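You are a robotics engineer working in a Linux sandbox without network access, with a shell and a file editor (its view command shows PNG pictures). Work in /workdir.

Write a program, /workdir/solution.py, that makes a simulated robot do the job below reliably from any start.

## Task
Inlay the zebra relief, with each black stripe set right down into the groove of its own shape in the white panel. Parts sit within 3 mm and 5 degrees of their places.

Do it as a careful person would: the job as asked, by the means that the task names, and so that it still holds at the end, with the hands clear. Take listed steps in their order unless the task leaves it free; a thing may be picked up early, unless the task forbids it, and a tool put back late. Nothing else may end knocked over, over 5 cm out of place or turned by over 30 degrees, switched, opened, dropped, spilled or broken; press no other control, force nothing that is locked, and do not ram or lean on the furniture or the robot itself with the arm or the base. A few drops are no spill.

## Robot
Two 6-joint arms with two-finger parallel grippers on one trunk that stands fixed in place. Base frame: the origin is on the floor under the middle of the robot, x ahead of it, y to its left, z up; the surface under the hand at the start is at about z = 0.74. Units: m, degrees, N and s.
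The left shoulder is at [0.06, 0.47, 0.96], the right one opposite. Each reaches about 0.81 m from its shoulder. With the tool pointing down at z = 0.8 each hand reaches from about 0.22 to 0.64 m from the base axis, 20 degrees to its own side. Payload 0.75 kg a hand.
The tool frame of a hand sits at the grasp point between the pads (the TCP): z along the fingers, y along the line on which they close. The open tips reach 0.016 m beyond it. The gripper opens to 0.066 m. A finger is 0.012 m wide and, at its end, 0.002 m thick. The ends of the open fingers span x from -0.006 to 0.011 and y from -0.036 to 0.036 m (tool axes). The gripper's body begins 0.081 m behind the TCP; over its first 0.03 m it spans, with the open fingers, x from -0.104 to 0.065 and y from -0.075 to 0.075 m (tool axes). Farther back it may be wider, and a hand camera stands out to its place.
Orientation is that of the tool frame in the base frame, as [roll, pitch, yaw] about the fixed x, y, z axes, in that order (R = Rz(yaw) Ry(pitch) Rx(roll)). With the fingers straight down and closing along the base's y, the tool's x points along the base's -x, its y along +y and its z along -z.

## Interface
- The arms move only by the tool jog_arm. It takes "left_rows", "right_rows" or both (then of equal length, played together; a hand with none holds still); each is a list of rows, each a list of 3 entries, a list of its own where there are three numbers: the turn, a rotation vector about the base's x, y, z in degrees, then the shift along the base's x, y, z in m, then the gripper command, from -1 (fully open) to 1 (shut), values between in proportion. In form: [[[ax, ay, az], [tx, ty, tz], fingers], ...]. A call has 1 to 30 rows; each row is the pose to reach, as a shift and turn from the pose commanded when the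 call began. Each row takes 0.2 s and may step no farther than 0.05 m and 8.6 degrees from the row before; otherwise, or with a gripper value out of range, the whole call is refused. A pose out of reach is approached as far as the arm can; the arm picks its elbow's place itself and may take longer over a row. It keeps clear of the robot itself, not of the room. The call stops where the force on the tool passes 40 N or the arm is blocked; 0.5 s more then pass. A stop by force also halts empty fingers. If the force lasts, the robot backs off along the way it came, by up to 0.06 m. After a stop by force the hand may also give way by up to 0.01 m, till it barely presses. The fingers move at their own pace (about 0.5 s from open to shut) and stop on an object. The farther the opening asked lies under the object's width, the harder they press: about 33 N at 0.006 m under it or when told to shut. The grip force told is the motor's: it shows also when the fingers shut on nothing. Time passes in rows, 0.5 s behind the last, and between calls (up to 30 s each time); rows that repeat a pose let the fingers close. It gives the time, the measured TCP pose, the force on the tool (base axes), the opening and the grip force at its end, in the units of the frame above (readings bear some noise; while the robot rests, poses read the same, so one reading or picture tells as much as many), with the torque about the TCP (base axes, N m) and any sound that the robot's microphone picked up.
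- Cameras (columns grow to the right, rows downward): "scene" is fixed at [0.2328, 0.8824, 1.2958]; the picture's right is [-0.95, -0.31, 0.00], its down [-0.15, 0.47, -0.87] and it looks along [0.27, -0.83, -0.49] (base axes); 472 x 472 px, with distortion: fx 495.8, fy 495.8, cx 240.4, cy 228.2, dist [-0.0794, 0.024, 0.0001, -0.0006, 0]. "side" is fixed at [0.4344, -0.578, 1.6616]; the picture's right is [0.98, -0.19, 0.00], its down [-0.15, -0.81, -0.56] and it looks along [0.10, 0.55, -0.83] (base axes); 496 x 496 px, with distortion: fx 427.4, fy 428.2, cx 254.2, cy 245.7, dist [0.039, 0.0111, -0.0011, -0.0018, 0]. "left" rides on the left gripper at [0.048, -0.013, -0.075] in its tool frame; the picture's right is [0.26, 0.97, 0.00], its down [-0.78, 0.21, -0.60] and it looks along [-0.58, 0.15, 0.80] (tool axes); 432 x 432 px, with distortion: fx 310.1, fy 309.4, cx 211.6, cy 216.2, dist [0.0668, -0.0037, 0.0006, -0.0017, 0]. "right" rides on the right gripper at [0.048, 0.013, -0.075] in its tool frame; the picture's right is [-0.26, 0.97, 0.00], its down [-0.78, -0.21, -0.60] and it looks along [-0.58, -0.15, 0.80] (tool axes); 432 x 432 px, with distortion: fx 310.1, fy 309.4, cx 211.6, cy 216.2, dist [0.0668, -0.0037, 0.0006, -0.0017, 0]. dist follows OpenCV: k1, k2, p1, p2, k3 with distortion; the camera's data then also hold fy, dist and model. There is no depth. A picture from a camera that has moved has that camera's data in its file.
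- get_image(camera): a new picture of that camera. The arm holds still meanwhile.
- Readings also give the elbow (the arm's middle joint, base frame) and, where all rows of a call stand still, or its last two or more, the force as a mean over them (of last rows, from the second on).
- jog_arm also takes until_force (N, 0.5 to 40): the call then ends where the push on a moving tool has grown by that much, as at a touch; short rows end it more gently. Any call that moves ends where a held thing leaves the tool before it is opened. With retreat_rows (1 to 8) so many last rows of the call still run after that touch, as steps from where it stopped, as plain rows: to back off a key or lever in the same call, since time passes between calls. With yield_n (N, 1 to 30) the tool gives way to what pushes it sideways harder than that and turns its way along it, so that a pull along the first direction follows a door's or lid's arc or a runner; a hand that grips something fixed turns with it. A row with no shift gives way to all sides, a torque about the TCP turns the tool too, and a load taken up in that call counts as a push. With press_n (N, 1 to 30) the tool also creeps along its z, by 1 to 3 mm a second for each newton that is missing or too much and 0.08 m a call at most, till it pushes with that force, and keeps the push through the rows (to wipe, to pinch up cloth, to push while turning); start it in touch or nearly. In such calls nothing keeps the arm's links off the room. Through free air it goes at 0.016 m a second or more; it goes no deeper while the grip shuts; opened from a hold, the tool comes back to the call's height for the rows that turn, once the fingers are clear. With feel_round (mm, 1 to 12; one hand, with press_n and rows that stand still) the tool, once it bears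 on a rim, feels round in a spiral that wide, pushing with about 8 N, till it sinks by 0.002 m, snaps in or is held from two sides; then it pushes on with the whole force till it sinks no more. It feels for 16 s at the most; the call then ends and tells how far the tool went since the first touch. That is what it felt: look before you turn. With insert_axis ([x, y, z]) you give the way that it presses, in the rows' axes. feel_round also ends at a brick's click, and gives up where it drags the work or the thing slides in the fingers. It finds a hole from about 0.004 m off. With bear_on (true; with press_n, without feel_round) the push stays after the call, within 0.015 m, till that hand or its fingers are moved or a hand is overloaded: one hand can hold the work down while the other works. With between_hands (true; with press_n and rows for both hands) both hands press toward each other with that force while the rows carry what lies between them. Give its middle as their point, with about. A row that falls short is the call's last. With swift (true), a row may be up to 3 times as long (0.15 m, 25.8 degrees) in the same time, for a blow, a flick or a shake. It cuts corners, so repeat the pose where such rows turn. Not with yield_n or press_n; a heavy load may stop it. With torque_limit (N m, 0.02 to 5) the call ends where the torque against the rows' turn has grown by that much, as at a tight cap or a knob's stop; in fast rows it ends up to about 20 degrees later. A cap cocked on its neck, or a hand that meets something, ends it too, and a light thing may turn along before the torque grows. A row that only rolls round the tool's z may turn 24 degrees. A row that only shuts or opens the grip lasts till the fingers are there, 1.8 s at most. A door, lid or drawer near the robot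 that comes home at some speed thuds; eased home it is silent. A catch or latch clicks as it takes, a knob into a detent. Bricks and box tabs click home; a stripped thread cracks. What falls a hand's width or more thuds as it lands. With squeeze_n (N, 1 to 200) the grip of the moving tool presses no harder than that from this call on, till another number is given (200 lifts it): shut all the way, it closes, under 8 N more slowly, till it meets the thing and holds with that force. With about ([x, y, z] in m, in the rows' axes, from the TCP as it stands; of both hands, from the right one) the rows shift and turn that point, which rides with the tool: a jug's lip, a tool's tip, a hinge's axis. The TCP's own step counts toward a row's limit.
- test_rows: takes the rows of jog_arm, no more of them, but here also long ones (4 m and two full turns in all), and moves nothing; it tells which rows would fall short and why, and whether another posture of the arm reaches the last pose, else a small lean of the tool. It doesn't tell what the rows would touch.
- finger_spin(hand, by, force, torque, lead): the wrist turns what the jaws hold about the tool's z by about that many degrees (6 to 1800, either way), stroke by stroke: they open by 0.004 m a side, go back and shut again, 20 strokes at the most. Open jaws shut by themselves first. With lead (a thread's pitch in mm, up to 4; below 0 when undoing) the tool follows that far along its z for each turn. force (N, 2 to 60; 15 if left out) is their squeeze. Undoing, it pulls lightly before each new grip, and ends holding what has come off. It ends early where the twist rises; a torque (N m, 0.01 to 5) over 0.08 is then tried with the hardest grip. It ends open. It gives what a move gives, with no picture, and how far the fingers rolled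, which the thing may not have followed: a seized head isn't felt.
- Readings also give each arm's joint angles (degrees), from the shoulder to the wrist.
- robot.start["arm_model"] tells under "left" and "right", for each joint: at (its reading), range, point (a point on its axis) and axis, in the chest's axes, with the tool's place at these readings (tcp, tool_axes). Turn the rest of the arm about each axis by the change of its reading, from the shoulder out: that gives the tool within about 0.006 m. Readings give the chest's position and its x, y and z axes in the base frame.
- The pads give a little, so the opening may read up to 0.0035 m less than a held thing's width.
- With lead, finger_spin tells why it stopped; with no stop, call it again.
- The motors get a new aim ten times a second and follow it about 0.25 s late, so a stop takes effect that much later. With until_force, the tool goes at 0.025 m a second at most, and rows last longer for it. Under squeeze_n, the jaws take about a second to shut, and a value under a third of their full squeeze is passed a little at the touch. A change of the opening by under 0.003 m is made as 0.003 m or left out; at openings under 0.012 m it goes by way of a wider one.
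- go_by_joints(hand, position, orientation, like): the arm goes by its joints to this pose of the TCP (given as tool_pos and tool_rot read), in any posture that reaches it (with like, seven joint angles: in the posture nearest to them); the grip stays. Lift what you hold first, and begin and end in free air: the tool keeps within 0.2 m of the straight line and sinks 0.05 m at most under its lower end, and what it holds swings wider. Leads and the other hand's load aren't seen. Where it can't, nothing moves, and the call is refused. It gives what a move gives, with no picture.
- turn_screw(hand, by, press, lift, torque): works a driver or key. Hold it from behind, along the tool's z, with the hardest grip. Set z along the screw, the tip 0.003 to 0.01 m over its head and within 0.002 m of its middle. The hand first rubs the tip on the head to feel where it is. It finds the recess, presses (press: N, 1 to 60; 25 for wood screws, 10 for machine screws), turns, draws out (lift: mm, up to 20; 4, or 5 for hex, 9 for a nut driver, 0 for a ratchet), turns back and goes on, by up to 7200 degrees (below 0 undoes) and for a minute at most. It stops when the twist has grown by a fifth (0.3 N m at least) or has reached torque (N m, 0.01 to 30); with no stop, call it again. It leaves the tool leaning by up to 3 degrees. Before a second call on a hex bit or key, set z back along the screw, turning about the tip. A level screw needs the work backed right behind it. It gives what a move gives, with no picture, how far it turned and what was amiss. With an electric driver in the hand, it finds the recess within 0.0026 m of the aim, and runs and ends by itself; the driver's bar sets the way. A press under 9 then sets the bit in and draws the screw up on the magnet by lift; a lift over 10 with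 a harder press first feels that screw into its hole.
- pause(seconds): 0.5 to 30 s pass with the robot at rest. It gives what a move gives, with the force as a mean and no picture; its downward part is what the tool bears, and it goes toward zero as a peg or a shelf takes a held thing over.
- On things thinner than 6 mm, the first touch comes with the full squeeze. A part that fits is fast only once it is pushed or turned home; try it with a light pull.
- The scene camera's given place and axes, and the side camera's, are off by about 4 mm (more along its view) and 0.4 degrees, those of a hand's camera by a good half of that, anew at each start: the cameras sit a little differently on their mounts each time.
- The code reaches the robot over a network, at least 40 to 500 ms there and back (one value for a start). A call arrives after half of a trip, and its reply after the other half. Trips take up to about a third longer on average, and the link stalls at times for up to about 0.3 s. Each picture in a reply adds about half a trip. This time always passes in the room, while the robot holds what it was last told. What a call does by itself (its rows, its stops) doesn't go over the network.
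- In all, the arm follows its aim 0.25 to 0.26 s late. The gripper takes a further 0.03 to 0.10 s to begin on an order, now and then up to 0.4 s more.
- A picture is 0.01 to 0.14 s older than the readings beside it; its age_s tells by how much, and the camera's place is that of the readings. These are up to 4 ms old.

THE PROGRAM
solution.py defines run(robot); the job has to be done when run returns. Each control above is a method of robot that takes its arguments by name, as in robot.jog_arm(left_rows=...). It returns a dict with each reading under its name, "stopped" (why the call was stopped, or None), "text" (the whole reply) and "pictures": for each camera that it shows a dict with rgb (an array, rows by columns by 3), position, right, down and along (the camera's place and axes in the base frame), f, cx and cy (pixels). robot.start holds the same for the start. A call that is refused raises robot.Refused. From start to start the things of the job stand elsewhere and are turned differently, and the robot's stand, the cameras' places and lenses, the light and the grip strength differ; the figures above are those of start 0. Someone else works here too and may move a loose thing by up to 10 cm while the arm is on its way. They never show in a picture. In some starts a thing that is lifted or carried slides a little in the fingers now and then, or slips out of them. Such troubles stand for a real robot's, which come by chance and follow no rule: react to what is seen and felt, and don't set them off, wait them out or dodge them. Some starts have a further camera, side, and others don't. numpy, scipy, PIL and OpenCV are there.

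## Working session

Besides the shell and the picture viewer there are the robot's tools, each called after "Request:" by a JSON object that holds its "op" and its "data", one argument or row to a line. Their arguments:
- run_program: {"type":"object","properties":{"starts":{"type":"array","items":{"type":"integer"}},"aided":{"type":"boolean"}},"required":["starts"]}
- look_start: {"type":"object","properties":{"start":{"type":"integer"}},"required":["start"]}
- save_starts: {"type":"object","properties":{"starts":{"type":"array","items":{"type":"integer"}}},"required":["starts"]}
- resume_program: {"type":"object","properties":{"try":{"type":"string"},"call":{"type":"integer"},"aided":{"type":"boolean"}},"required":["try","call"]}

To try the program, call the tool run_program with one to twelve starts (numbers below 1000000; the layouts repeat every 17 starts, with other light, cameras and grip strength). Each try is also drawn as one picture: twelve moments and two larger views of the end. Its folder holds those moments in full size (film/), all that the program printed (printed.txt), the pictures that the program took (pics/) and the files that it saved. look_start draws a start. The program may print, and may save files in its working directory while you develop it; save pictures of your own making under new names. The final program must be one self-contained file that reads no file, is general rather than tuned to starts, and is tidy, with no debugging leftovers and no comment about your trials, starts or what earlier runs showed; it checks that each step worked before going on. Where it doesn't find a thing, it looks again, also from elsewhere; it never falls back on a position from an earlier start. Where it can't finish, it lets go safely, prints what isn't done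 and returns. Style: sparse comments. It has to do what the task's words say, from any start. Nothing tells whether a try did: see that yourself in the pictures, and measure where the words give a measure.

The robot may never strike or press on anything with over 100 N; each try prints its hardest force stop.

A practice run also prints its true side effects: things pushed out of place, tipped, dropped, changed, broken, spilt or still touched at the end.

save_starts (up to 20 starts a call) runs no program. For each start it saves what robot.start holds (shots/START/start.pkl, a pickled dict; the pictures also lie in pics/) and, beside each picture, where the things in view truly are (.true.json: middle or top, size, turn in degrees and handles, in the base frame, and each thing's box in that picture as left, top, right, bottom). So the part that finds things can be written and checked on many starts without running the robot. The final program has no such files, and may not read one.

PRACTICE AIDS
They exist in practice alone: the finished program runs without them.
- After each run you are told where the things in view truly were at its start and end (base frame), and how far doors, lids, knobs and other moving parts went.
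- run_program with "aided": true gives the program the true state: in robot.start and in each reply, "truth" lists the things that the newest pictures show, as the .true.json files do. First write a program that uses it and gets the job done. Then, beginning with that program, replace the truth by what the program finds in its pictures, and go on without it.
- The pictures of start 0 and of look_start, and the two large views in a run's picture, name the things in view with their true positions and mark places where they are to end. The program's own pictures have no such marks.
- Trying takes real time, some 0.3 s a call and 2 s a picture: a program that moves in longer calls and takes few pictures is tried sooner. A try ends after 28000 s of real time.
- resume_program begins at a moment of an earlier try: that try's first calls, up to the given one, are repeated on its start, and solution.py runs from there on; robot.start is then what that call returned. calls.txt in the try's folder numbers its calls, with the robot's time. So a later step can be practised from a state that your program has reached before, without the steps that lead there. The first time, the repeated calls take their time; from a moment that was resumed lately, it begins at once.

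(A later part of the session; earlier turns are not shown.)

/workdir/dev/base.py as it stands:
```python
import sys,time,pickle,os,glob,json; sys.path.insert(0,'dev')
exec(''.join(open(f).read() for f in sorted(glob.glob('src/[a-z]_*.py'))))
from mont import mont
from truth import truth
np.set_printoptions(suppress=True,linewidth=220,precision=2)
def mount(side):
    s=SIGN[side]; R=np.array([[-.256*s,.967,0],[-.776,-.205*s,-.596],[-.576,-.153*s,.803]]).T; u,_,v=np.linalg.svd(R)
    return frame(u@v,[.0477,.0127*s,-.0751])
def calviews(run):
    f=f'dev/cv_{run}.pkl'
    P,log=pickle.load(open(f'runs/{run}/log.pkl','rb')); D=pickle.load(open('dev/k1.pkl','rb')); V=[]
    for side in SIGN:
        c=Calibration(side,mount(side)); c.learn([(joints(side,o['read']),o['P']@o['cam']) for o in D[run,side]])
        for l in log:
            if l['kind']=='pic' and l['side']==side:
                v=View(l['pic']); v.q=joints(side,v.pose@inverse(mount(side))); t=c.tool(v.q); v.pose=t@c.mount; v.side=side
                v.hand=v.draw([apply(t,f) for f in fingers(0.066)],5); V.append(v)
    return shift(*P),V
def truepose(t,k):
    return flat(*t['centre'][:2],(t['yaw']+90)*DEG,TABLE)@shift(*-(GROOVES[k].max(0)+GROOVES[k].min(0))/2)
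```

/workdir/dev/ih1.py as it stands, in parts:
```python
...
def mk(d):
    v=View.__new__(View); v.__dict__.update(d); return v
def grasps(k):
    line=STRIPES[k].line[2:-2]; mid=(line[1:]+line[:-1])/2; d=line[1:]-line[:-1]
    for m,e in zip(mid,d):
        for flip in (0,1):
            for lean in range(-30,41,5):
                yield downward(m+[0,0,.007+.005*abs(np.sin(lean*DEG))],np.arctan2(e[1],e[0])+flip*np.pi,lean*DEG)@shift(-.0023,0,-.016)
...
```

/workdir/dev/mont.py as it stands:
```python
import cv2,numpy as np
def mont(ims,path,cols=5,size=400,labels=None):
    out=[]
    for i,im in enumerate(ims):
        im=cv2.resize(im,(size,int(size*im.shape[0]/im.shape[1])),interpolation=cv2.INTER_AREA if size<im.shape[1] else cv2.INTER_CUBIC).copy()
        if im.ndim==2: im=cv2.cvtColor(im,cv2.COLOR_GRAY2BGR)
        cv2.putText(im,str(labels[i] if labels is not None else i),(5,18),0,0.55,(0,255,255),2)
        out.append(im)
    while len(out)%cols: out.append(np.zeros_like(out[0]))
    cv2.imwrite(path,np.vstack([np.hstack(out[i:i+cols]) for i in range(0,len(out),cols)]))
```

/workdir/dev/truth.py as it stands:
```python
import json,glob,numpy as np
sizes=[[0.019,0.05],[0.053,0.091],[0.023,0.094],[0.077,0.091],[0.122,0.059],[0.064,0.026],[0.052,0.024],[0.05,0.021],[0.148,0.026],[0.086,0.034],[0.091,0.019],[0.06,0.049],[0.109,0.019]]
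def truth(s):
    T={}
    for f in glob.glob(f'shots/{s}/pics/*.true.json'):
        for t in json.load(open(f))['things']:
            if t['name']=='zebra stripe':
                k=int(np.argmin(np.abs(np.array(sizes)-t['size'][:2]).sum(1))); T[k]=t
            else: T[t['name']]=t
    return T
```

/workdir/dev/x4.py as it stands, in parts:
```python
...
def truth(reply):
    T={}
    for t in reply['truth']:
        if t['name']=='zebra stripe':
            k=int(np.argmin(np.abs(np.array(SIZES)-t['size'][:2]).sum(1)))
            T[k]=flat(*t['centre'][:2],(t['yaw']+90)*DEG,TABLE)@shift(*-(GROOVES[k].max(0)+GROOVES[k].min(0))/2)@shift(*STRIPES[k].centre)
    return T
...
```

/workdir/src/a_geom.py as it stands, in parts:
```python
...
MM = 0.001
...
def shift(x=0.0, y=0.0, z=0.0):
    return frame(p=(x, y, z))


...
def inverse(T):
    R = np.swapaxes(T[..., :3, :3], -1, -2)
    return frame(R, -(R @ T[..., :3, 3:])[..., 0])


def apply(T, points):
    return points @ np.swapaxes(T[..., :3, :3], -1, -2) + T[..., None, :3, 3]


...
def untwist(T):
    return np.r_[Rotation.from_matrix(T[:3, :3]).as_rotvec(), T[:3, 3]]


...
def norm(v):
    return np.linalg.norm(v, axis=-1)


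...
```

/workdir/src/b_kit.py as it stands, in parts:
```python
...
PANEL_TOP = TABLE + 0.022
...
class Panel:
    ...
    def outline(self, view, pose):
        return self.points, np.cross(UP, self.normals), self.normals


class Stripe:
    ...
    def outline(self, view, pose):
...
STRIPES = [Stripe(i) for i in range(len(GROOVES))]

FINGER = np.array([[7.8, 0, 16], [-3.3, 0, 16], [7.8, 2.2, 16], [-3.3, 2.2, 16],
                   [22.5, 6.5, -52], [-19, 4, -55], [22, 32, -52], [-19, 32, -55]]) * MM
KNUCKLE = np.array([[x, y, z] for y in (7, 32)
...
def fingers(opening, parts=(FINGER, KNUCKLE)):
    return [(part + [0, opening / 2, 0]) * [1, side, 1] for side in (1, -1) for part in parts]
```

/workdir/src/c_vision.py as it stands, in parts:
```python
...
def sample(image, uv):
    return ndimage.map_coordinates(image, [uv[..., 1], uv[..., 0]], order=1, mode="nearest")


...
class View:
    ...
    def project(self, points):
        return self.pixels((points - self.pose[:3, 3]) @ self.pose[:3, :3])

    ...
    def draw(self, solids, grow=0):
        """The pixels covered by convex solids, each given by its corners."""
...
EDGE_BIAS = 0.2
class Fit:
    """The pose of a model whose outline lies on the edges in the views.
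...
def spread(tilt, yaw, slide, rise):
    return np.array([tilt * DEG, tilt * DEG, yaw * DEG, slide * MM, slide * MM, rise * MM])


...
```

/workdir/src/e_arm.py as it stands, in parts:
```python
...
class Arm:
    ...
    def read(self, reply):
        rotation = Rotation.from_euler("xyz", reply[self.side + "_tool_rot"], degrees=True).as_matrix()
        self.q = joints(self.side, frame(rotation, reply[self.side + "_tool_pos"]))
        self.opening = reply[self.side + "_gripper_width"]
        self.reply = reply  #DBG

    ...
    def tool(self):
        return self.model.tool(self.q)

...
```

View /workdir/view/t.png

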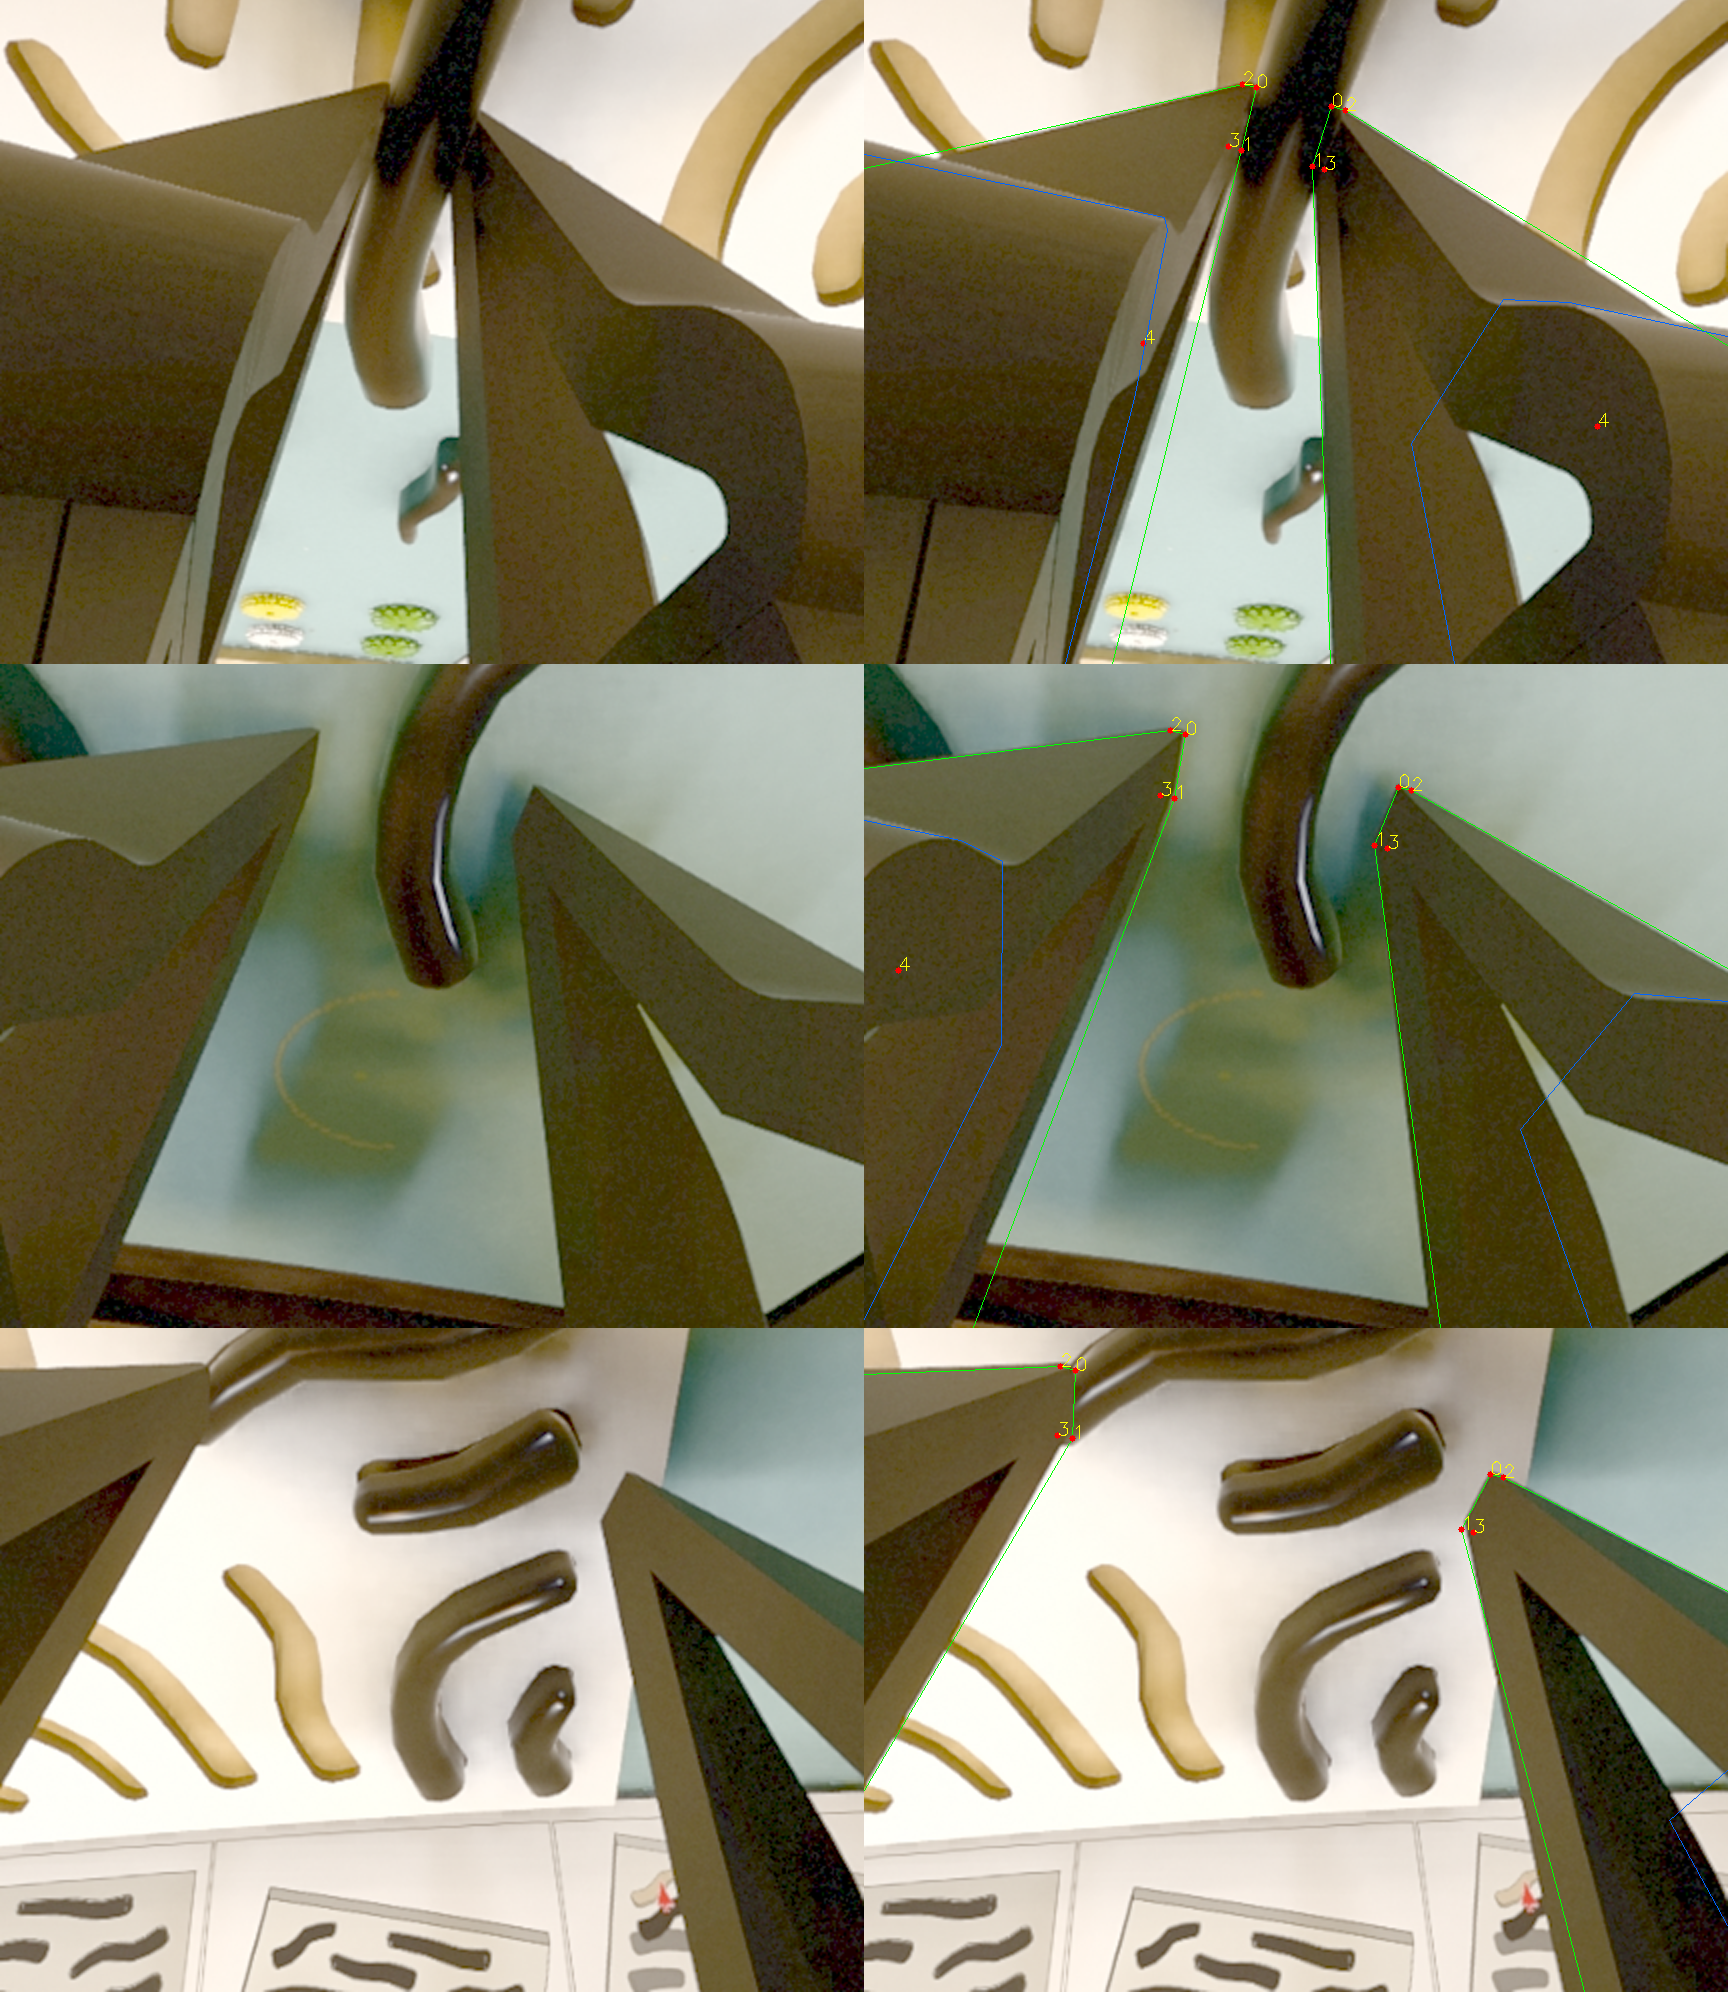

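```bash
cd /workdir && python - <<'EOF'
s=open('src/b_kit.py').read()
s=s.replace("[[7.8, 0, 16], [-3.3, 0, 16],","[[7.8, 0.4, 16], [-3.3, 0.4, 16],").replace("[-19, 4, -55], [22, 32, -52], [-19, 32, -55]","[-21, 5.2, -55], [22, 32, -52], [-21, 32, -55]")
open('src/b_kit.py','w').write(s)
EOF
cat > dev/ih2.py <<'EOF'
exec(open('dev/ih1.py').read().split('P,LOG=')[0])
old=View.edges
def contours(self,channel,uv,normal,reach):
    steps=np.arange(-np.ceil(reach)-4,np.ceil(reach)+4.1,0.5)
    at=uv[:,None]+steps[:,None]*normal[:,None]; side=normal[:,None,::-1]*[1,-1]
    line=np.stack([sum(sample(self.rgb[...,c],at+d*side) for d in(-1.5,0,1.5))/3 for c in range(3)],-1)
    rise=line[:,4:]-line[:,:-4]
    sharp=rise[:,4:-4]-RAMP*(rise[:,8:]+rise[:,:-8])
    light=line[:,6:-6].mean(-1)
    st=norm(sharp)/np.sqrt(3); st=np.where((sharp*rise[:,4:-4]).sum(-1)>0,st,0)
    peak=st[:,1:-1]; light=light[:,1:-1]; up=np.where(sharp[:,1:-1].sum(-1)>0,1,NEG)
    good=(peak>=st[:,2:])&(peak>st[:,:-2])&(peak>THR+.04*light)
    steps=steps[7:-7]
    score=good*up*np.sqrt(peak/(light+25))*np.exp(-.5*(steps/reach)**2)
    rows,best=np.arange(len(uv)),score.argmax(1)
    a,b,c=(st[rows,best+i] for i in range(3))
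    return steps[best]+.25*(a-c)/np.minimum(a-2*b+c,-1e-6)+EDGE_BIAS,good[rows,best]
RAMP,NEG,THR=.5,.6,3
P,LOG=pickle.load(open('runs/011_start3/log.pkl','rb')); P=shift(.492,.055,PANEL_TOP)
ims=[]
for k in (7,1,8):
    vs=[mk(d) for tag,j,d in LOG if j==k and tag in('over','down')]
    g=min(grasps(k),key=lambda g:norm(untwist(inverse(P@STRIPES[k].seat@shift(z=.025)@g)@vs[0].tool)/U))
    for n,v in enumerate(vs):
        v.hand=v.draw([apply(v.tool,p) for p in fingers(v.opening)],3); o=''
        for e in (old,contours):
            View.edges=e
            f=Fit(STRIPES[k],[v],v.tool@inverse(g),spread(1.5,2,1.5,1),np.array([3,2,1.5,1,.7,.5])*MM); o+=f' | {f.count} {f.share:.2f} {untwist(g@inverse(v.tool)@f.pose)/U}'
        print(k,o)
        if n in(0,7):
            Z=2.5; im=cv2.resize((255*(v.rgb/255)**.6).astype(np.uint8)[...,::-1],None,fx=Z,fy=Z,interpolation=cv2.INTER_CUBIC)
            p=v.project(apply(f.pose,STRIPES[k].outline(v,f.pose)[0]))
            for q in p: cv2.circle(im,tuple(np.round((q+.5)*Z-.5).astype(int)),2,(0,0,255),-1)
            ims.append(im[:900,200:850])
    print(np.sqrt(np.diag(np.linalg.inv(f.information)))/U)
cv2.imwrite('view/t.png',np.vstack([np.hstack(ims[0::2]),np.hstack(ims[1::2])]))
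EOF
python dev/ih2.py
```

```text
7  | 33 0.75 [ 0.2   0.21  0.83 -0.3   1.43  0.55] | 43 0.98 [ 0.29  0.16  0.9  -0.32  1.44  0.53]
7  | 31 0.72 [-0.33  0.    0.32 -0.5   1.44  0.45] | 42 0.98 [-0.34 -0.08  0.44 -0.44  1.36  0.55]
7  | 31 0.70 [ 0.31  0.39  1.26 -0.22  1.55  0.89] | 44 1.00 [ 0.34  1.08  1.37 -0.49  1.6   0.85]
7  | 30 0.70 [-0.24 -0.21  0.04 -0.6   1.42  0.67] | 32 0.70 [ 0.28  0.3  -0.48  0.8   0.99  0.19]
7  | 37 0.84 [ 0.2  -0.01  1.26 -0.3   1.83  0.88] | 37 0.84 [-0.18 -0.47  1.15 -0.31  1.84  0.89]
7  | 35 0.80 [ 0.05 -0.19  1.4  -0.42  2.05  0.98] | 36 0.82 [-0.06 -0.2   1.45 -0.38  2.    1.04]
7  | 15 0.33 [ 0.21  0.45  0.18 -0.63  0.14 -0.04] | 23 0.51 [ 0.23  0.46  0.79 -0.71  1.07  0.12]
7  | 15 0.33 [ 0.01  0.26  0.47 -0.56  0.85  0.06] | 28 0.64 [ 0.19  0.24  0.97 -0.5   2.21  0.93]
7  | 14 0.31 [ 0.12  0.29  0.61 -0.66  0.32 -0.  ] | 35 0.80 [ 0.25  0.1   1.28 -0.45  2.2   1.24]
7  | 14 0.31 [ 0.03  0.26  0.03 -0.58 -0.32 -0.13] | 22 0.49 [-0.08  0.37  0.38 -0.68  0.29 -0.11]
7  | 14 0.31 [ 0.09  0.25  0.11 -0.58 -0.19 -0.02] | 27 0.61 [ 0.14  0.04  1.18 -0.7   1.73  0.3 ]
7  | 16 0.36 [-0.05  0.41  0.08 -0.52  0.41 -0.11] | 25 0.57 [ 0.11 -0.07  1.15 -0.67  1.72  0.2 ]
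7  | 12 0.27 [ 0.01  0.02  0.25 -0.63  0.14  0.06] | 20 0.43 [ 0.01  0.16  0.27 -0.68  0.05  0.05]
7  | 17 0.38 [ 0.17  0.3  -0.14 -0.66 -0.01 -0.01] | 29 0.66 [ 0.06 -0.43  1.42 -0.73  2.27  0.42]
7  | 13 0.29 [ 0.07 -0.03  0.21 -0.58 -0.31  0.07] | 28 0.65 [-0.05 -0.04  1.05 -0.63  1.78  0.44]
7  | 32 0.71 [ 0.07  0.02  0.99 -0.66  2.3   1.08] | 33 0.75 [ 0.12  0.03  0.96 -0.65  2.23  1.16]
7  | 22 0.50 [-0.34 -0.19  0.38 -0.3   2.14  0.25] | 27 0.61 [-0.25 -0.05  0.66 -0.37  2.12  0.31]
7  | 20 0.45 [-0.29 -0.31  0.5  -0.43  2.18  0.27] | 22 0.50 [-0.35 -0.19  0.47 -0.42  2.16  0.13]
7  | 16 0.36 [ 0.04  0.13  0.15 -0.62  0.57  0.12] | 18 0.40 [ 0.02  0.01  0.16 -0.59  0.49  0.14]
[1.43 1.04 1.09 0.31 0.74 0.91]
1  | 66 0.86 [ 0.43 -0.   -0.53 -0.93  0.09  1.2 ] | 70 0.91 [ 0.24  0.12 -0.54 -0.95  0.    1.27]
1  | 62 0.79 [ 0.7   0.47 -0.68 -1.02  0.17  1.22] | 75 0.96 [ 0.7   0.48 -0.59 -0.98  0.21  1.24]
1  | 64 0.82 [ 0.46  0.24 -0.55 -0.9   0.11  1.24] | 67 0.86 [ 0.39  0.32 -0.56 -0.91  0.07  1.28]
1  | 54 0.68 [ 0.5   1.17 -0.55 -1.04  0.11  1.54] | 50 0.61 [ 0.52  0.81 -0.25  0.22 -0.17  0.23]
1  | 64 0.82 [ 0.54  0.58 -0.24 -0.94  0.12  1.55] | 71 0.91 [ 0.44  0.52 -0.24 -0.92  0.19  1.48]
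1  | 63 0.82 [ 0.27  0.34 -0.17 -0.77 -0.05  1.65] | 69 0.90 [ 0.33  0.39 -0.11 -0.75 -0.03  1.65]
1  | 58 0.72 [ 0.47  1.41 -0.67 -1.02  0.15  1.31] | 58 0.73 [ 0.36  0.89 -0.41 -0.89  0.34  1.41]
1  | 64 0.81 [ 0.45  0.24 -0.32 -0.77  0.14  1.76] | 69 0.87 [ 0.31  0.3  -0.38 -0.8   0.07  1.79]
1  | 55 0.70 [ 0.33  0.49 -0.64 -0.85  0.06  1.02] | 66 0.84 [ 0.16  0.54 -0.7  -0.87  0.01  1.02]
1  | 38 0.46 [ 0.35  0.36 -0.93 -0.42  0.04  0.52] | 53 0.65 [ 0.58  0.1   0.06  0.29 -0.16  0.86]
1  | 50 0.63 [ 0.18  0.76 -0.91 -0.91  0.09  0.88] | 64 0.81 [ 0.16  0.63 -0.86 -0.92  0.16  0.99]
1  | 55 0.70 [ 0.01  0.5  -0.76 -0.88 -0.02  1.22] | 62 0.78 [-0.19  0.62 -0.76 -0.91 -0.05  1.23]
1  | 56 0.70 [ 0.41  1.63 -0.59 -0.95  0.11  1.24] | 46 0.57 [ 0.01  0.64 -0.71 -0.94  0.42  1.15]
1  | 56 0.71 [ 0.02  0.56 -0.83 -0.9   0.04  1.24] | 67 0.85 [-0.27  0.75 -0.95 -0.95 -0.02  1.09]
1  | 57 0.72 [ 0.16  0.67 -0.61 -0.85  0.03  1.32] | 66 0.84 [ 0.    0.82 -0.75 -0.9   0.02  1.1 ]
1  | 41 0.49 [-0.25  0.65 -0.02  0.07 -0.18  0.34] | 41 0.49 [-0.07 -0.16 -0.42 -0.33  0.44  0.37]
1  | 46 0.57 [-0.12  0.63 -0.96 -0.7  -0.07  0.84] | 65 0.82 [-0.08  0.72 -0.87 -0.94 -0.05  1.37]
1  | 54 0.68 [-0.05  0.57 -0.64 -0.77 -0.04  1.29] | 68 0.86 [-0.01  0.55 -0.55 -0.75 -0.01  1.38]
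1  | 37 0.45 [ 0.41  0.14 -0.1   0.86 -0.23  0.45] | 50 0.61 [-0.28  0.21 -0.17  0.21 -0.23  0.96]
[1.11 0.59 0.52 0.43 0.26 0.5 ]
8  | 62 0.74 [-0.6  -0.61 -0.39  0.18 -0.76  0.91] | 72 0.86 [-0.46 -0.25 -0.39  0.01 -0.62  1.14]
8  | 58 0.71 [-0.12 -0.05 -0.72  0.02 -0.97  0.55] | 73 0.88 [-0.34 -0.   -0.73  0.01 -0.45  0.63]
8  | 58 0.71 [-0.02 -0.28 -0.83  0.11 -0.77  0.64] | 70 0.84 [ 0.02 -0.14 -0.75  0.06 -0.56  0.81]
8  | 48 0.57 [-0.    0.06 -1.21  0.03 -0.6   0.27] | 40 0.49 [-0.47  0.26 -0.53 -0.65 -0.13  0.22]
8  | 55 0.67 [-0.44 -0.45 -1.08  0.1  -1.12  0.87] | 71 0.86 [-0.59 -0.28 -1.02  0.05 -0.65  1.01]
8  | 50 0.61 [-0.27 -0.06 -1.16  0.11 -0.95  0.6 ] | 68 0.82 [-0.45  0.01 -1.01  0.04 -0.57  0.89]
8  | 48 0.57 [-0.14 -0.06 -0.74  0.3  -1.11  0.64] | 65 0.77 [-0.51  0.44 -0.62  0.06 -0.48  0.8 ]
8  | 55 0.66 [ 0.02 -0.22 -0.62  0.28 -1.19  0.74] | 69 0.82 [-0.47  0.34 -0.66  0.05 -0.38  0.88]
8  | 55 0.65 [-0.94 -0.46 -0.67  0.34 -0.99  0.98] | 67 0.80 [-0.84  0.25 -0.53  0.07 -0.99  1.25]
8  | 53 0.63 [-0.57 -0.29 -0.79  0.36 -0.69  0.81] | 61 0.72 [-0.39  0.3  -0.69  0.16 -0.48  1.14]
8  | 57 0.67 [-0.85 -0.2  -0.75  0.32 -1.38  1.  ] | 71 0.84 [-1.02  0.31 -0.56  0.07 -0.62  1.44]
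8  | 52 0.61 [-0.9  -0.51 -0.85  0.41 -0.93  0.87] | 70 0.82 [-1.07  0.39 -0.58  0.08 -0.49  1.38]
8  | 47 0.55 [-0.17  0.24 -1.36  0.41 -0.99  0.41] | 68 0.79 [-0.45  1.04 -0.9   0.03 -0.5   0.85]
8  | 46 0.55 [-1.37 -0.19 -1.25  0.31 -0.82  0.83] | 61 0.72 [-0.85  0.93 -1.04 -0.09 -1.02  1.25]
8  | 50 0.60 [-1.22 -0.24 -0.97  0.33 -1.14  0.89] | 61 0.73 [-0.68  0.62 -0.84 -0.04 -1.34  1.12]
8  | 43 0.50 [-1.    0.1  -1.51  0.5  -1.12  0.58] | 64 0.76 [-1.26  1.09 -0.91  0.04 -1.    1.26]
8  | 50 0.60 [-1.78 -1.52 -1.61  0.83 -0.86  0.54] | 49 0.57 [-0.9   1.28 -0.61  0.24 -0.89  1.08]
8  | 56 0.66 [-1.74 -1.32 -0.95  1.03 -1.29  0.91] | 57 0.67 [-1.32  0.81 -0.35  0.31 -0.89  1.72]
8  | 56 0.65 [-0.66 -0.15 -1.07  0.77 -1.23  0.52] | 64 0.74 [-0.91  0.96 -0.54  0.15 -0.44  0.96]
[0.92 0.91 0.33 0.14 1.13 0.72]
```

```bash
cd /workdir && cat > dev/t1.py <<'EOF'
from base import *
for s in range(17):
    T=truth(s); p=[t for k,t in T.items() if not isinstance(k,int) and 'panel' in k][0]; st=pickle.load(open(f'shots/{s}/start.pkl','rb'))
    print(s,p['centre'][:2],[(k[:9],(np.array(t['centre'])-p['centre'])[:2].round(3).tolist(),t['yaw']) for k,t in T.items() if not isinstance(k,int) and 'leaflet' in k], st['left_tool_pos'],st['right_tool_pos'],sum(isinstance(k,int) for k in T))
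C=np.array([t['centre'] for s in range(17) for k,t in truth(s).items() if isinstance(k,int)]); print(C.min(0),C.max(0))
EOF
python dev/t1.py; python dev/lay.py
```

```text
0 [0.542, 0.055] [] [0.3704, 0.1941, 1.0274] [0.2819, -0.0695, 1.0656] 13
1 [0.442, 0.105] [('zebra lea', [0.247, 0.046], -87.0)] [0.417, 0.3973, 1.0411] [0.3527, -0.025, 0.9549] 13
2 [0.542, 0.055] [] [0.3747, 0.1862, 1.0054] [0.2845, -0.0554, 1.0681] 13
3 [0.492, 0.055] [('zebra lea', [0.235, 0.062], -90.0)] [0.3436, 0.2383, 1.0217] [0.352, -0.0337, 0.9958] 13
4 [0.442, 0.105] [('zebra lea', [0.259, -0.019], -90.0)] [0.3465, 0.35, 1.0609] [0.353, -0.0135, 0.9544] 13
5 [0.542, 0.055] [] [0.3548, 0.2215, 1.0522] [0.3488, -0.0583, 0.9882] 13
6 [0.542, 0.055] [] [0.3779, 0.2584, 1.0294] [0.3411, -0.0942, 1.0353] 13
7 [0.542, 0.055] [] [0.3788, 0.1781, 0.9901] [0.3465, -0.0717, 1.0083] 13
8 [0.492, 0.055] [('zebra lea', [0.241, 0.034], -89.0)] [0.4348, 0.2917, 1.0356] [0.3499, -0.0534, 0.9905] 13
9 [0.542, 0.055] [] [0.4037, 0.2766, 1.0496] [0.3365, -0.1098, 0.9987] 13
10 [0.542, 0.055] [] [0.4302, 0.2464, 0.9849] [0.3286, -0.1319, 1.0155] 13
11 [0.492, 0.105] [] [0.4079, 0.3762, 1.0754] [0.2878, -0.0391, 1.0767] 13
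12 [0.542, 0.105] [] [0.3942, 0.2449, 1.0512] [0.3449, -0.0782, 1.0292] 13
13 [0.492, 0.055] [] [0.3712, 0.2814, 1.0842] [0.2865, -0.0446, 1.0571] 13
14 [0.542, 0.055] [] [0.3184, 0.1543, 1.0371] [0.2827, -0.0639, 1.0695] 13
15 [0.492, 0.105] [('zebra lea', [0.236, -0.003], -91.0)] [0.3929, 0.2605, 1.0338] [0.3529, -0.02, 0.9551] 13
16 [0.542, 0.055] [] [0.3457, 0.2353, 0.9985] [0.3424, -0.0901, 1.0355] 13
[ 0.21 -0.41  0.75] [0.72 0.49 0.75]
{'grooved panel': ([0.542, 0.055, 0.751], [0.3, 0.23, 0.022], -90.0)}
```

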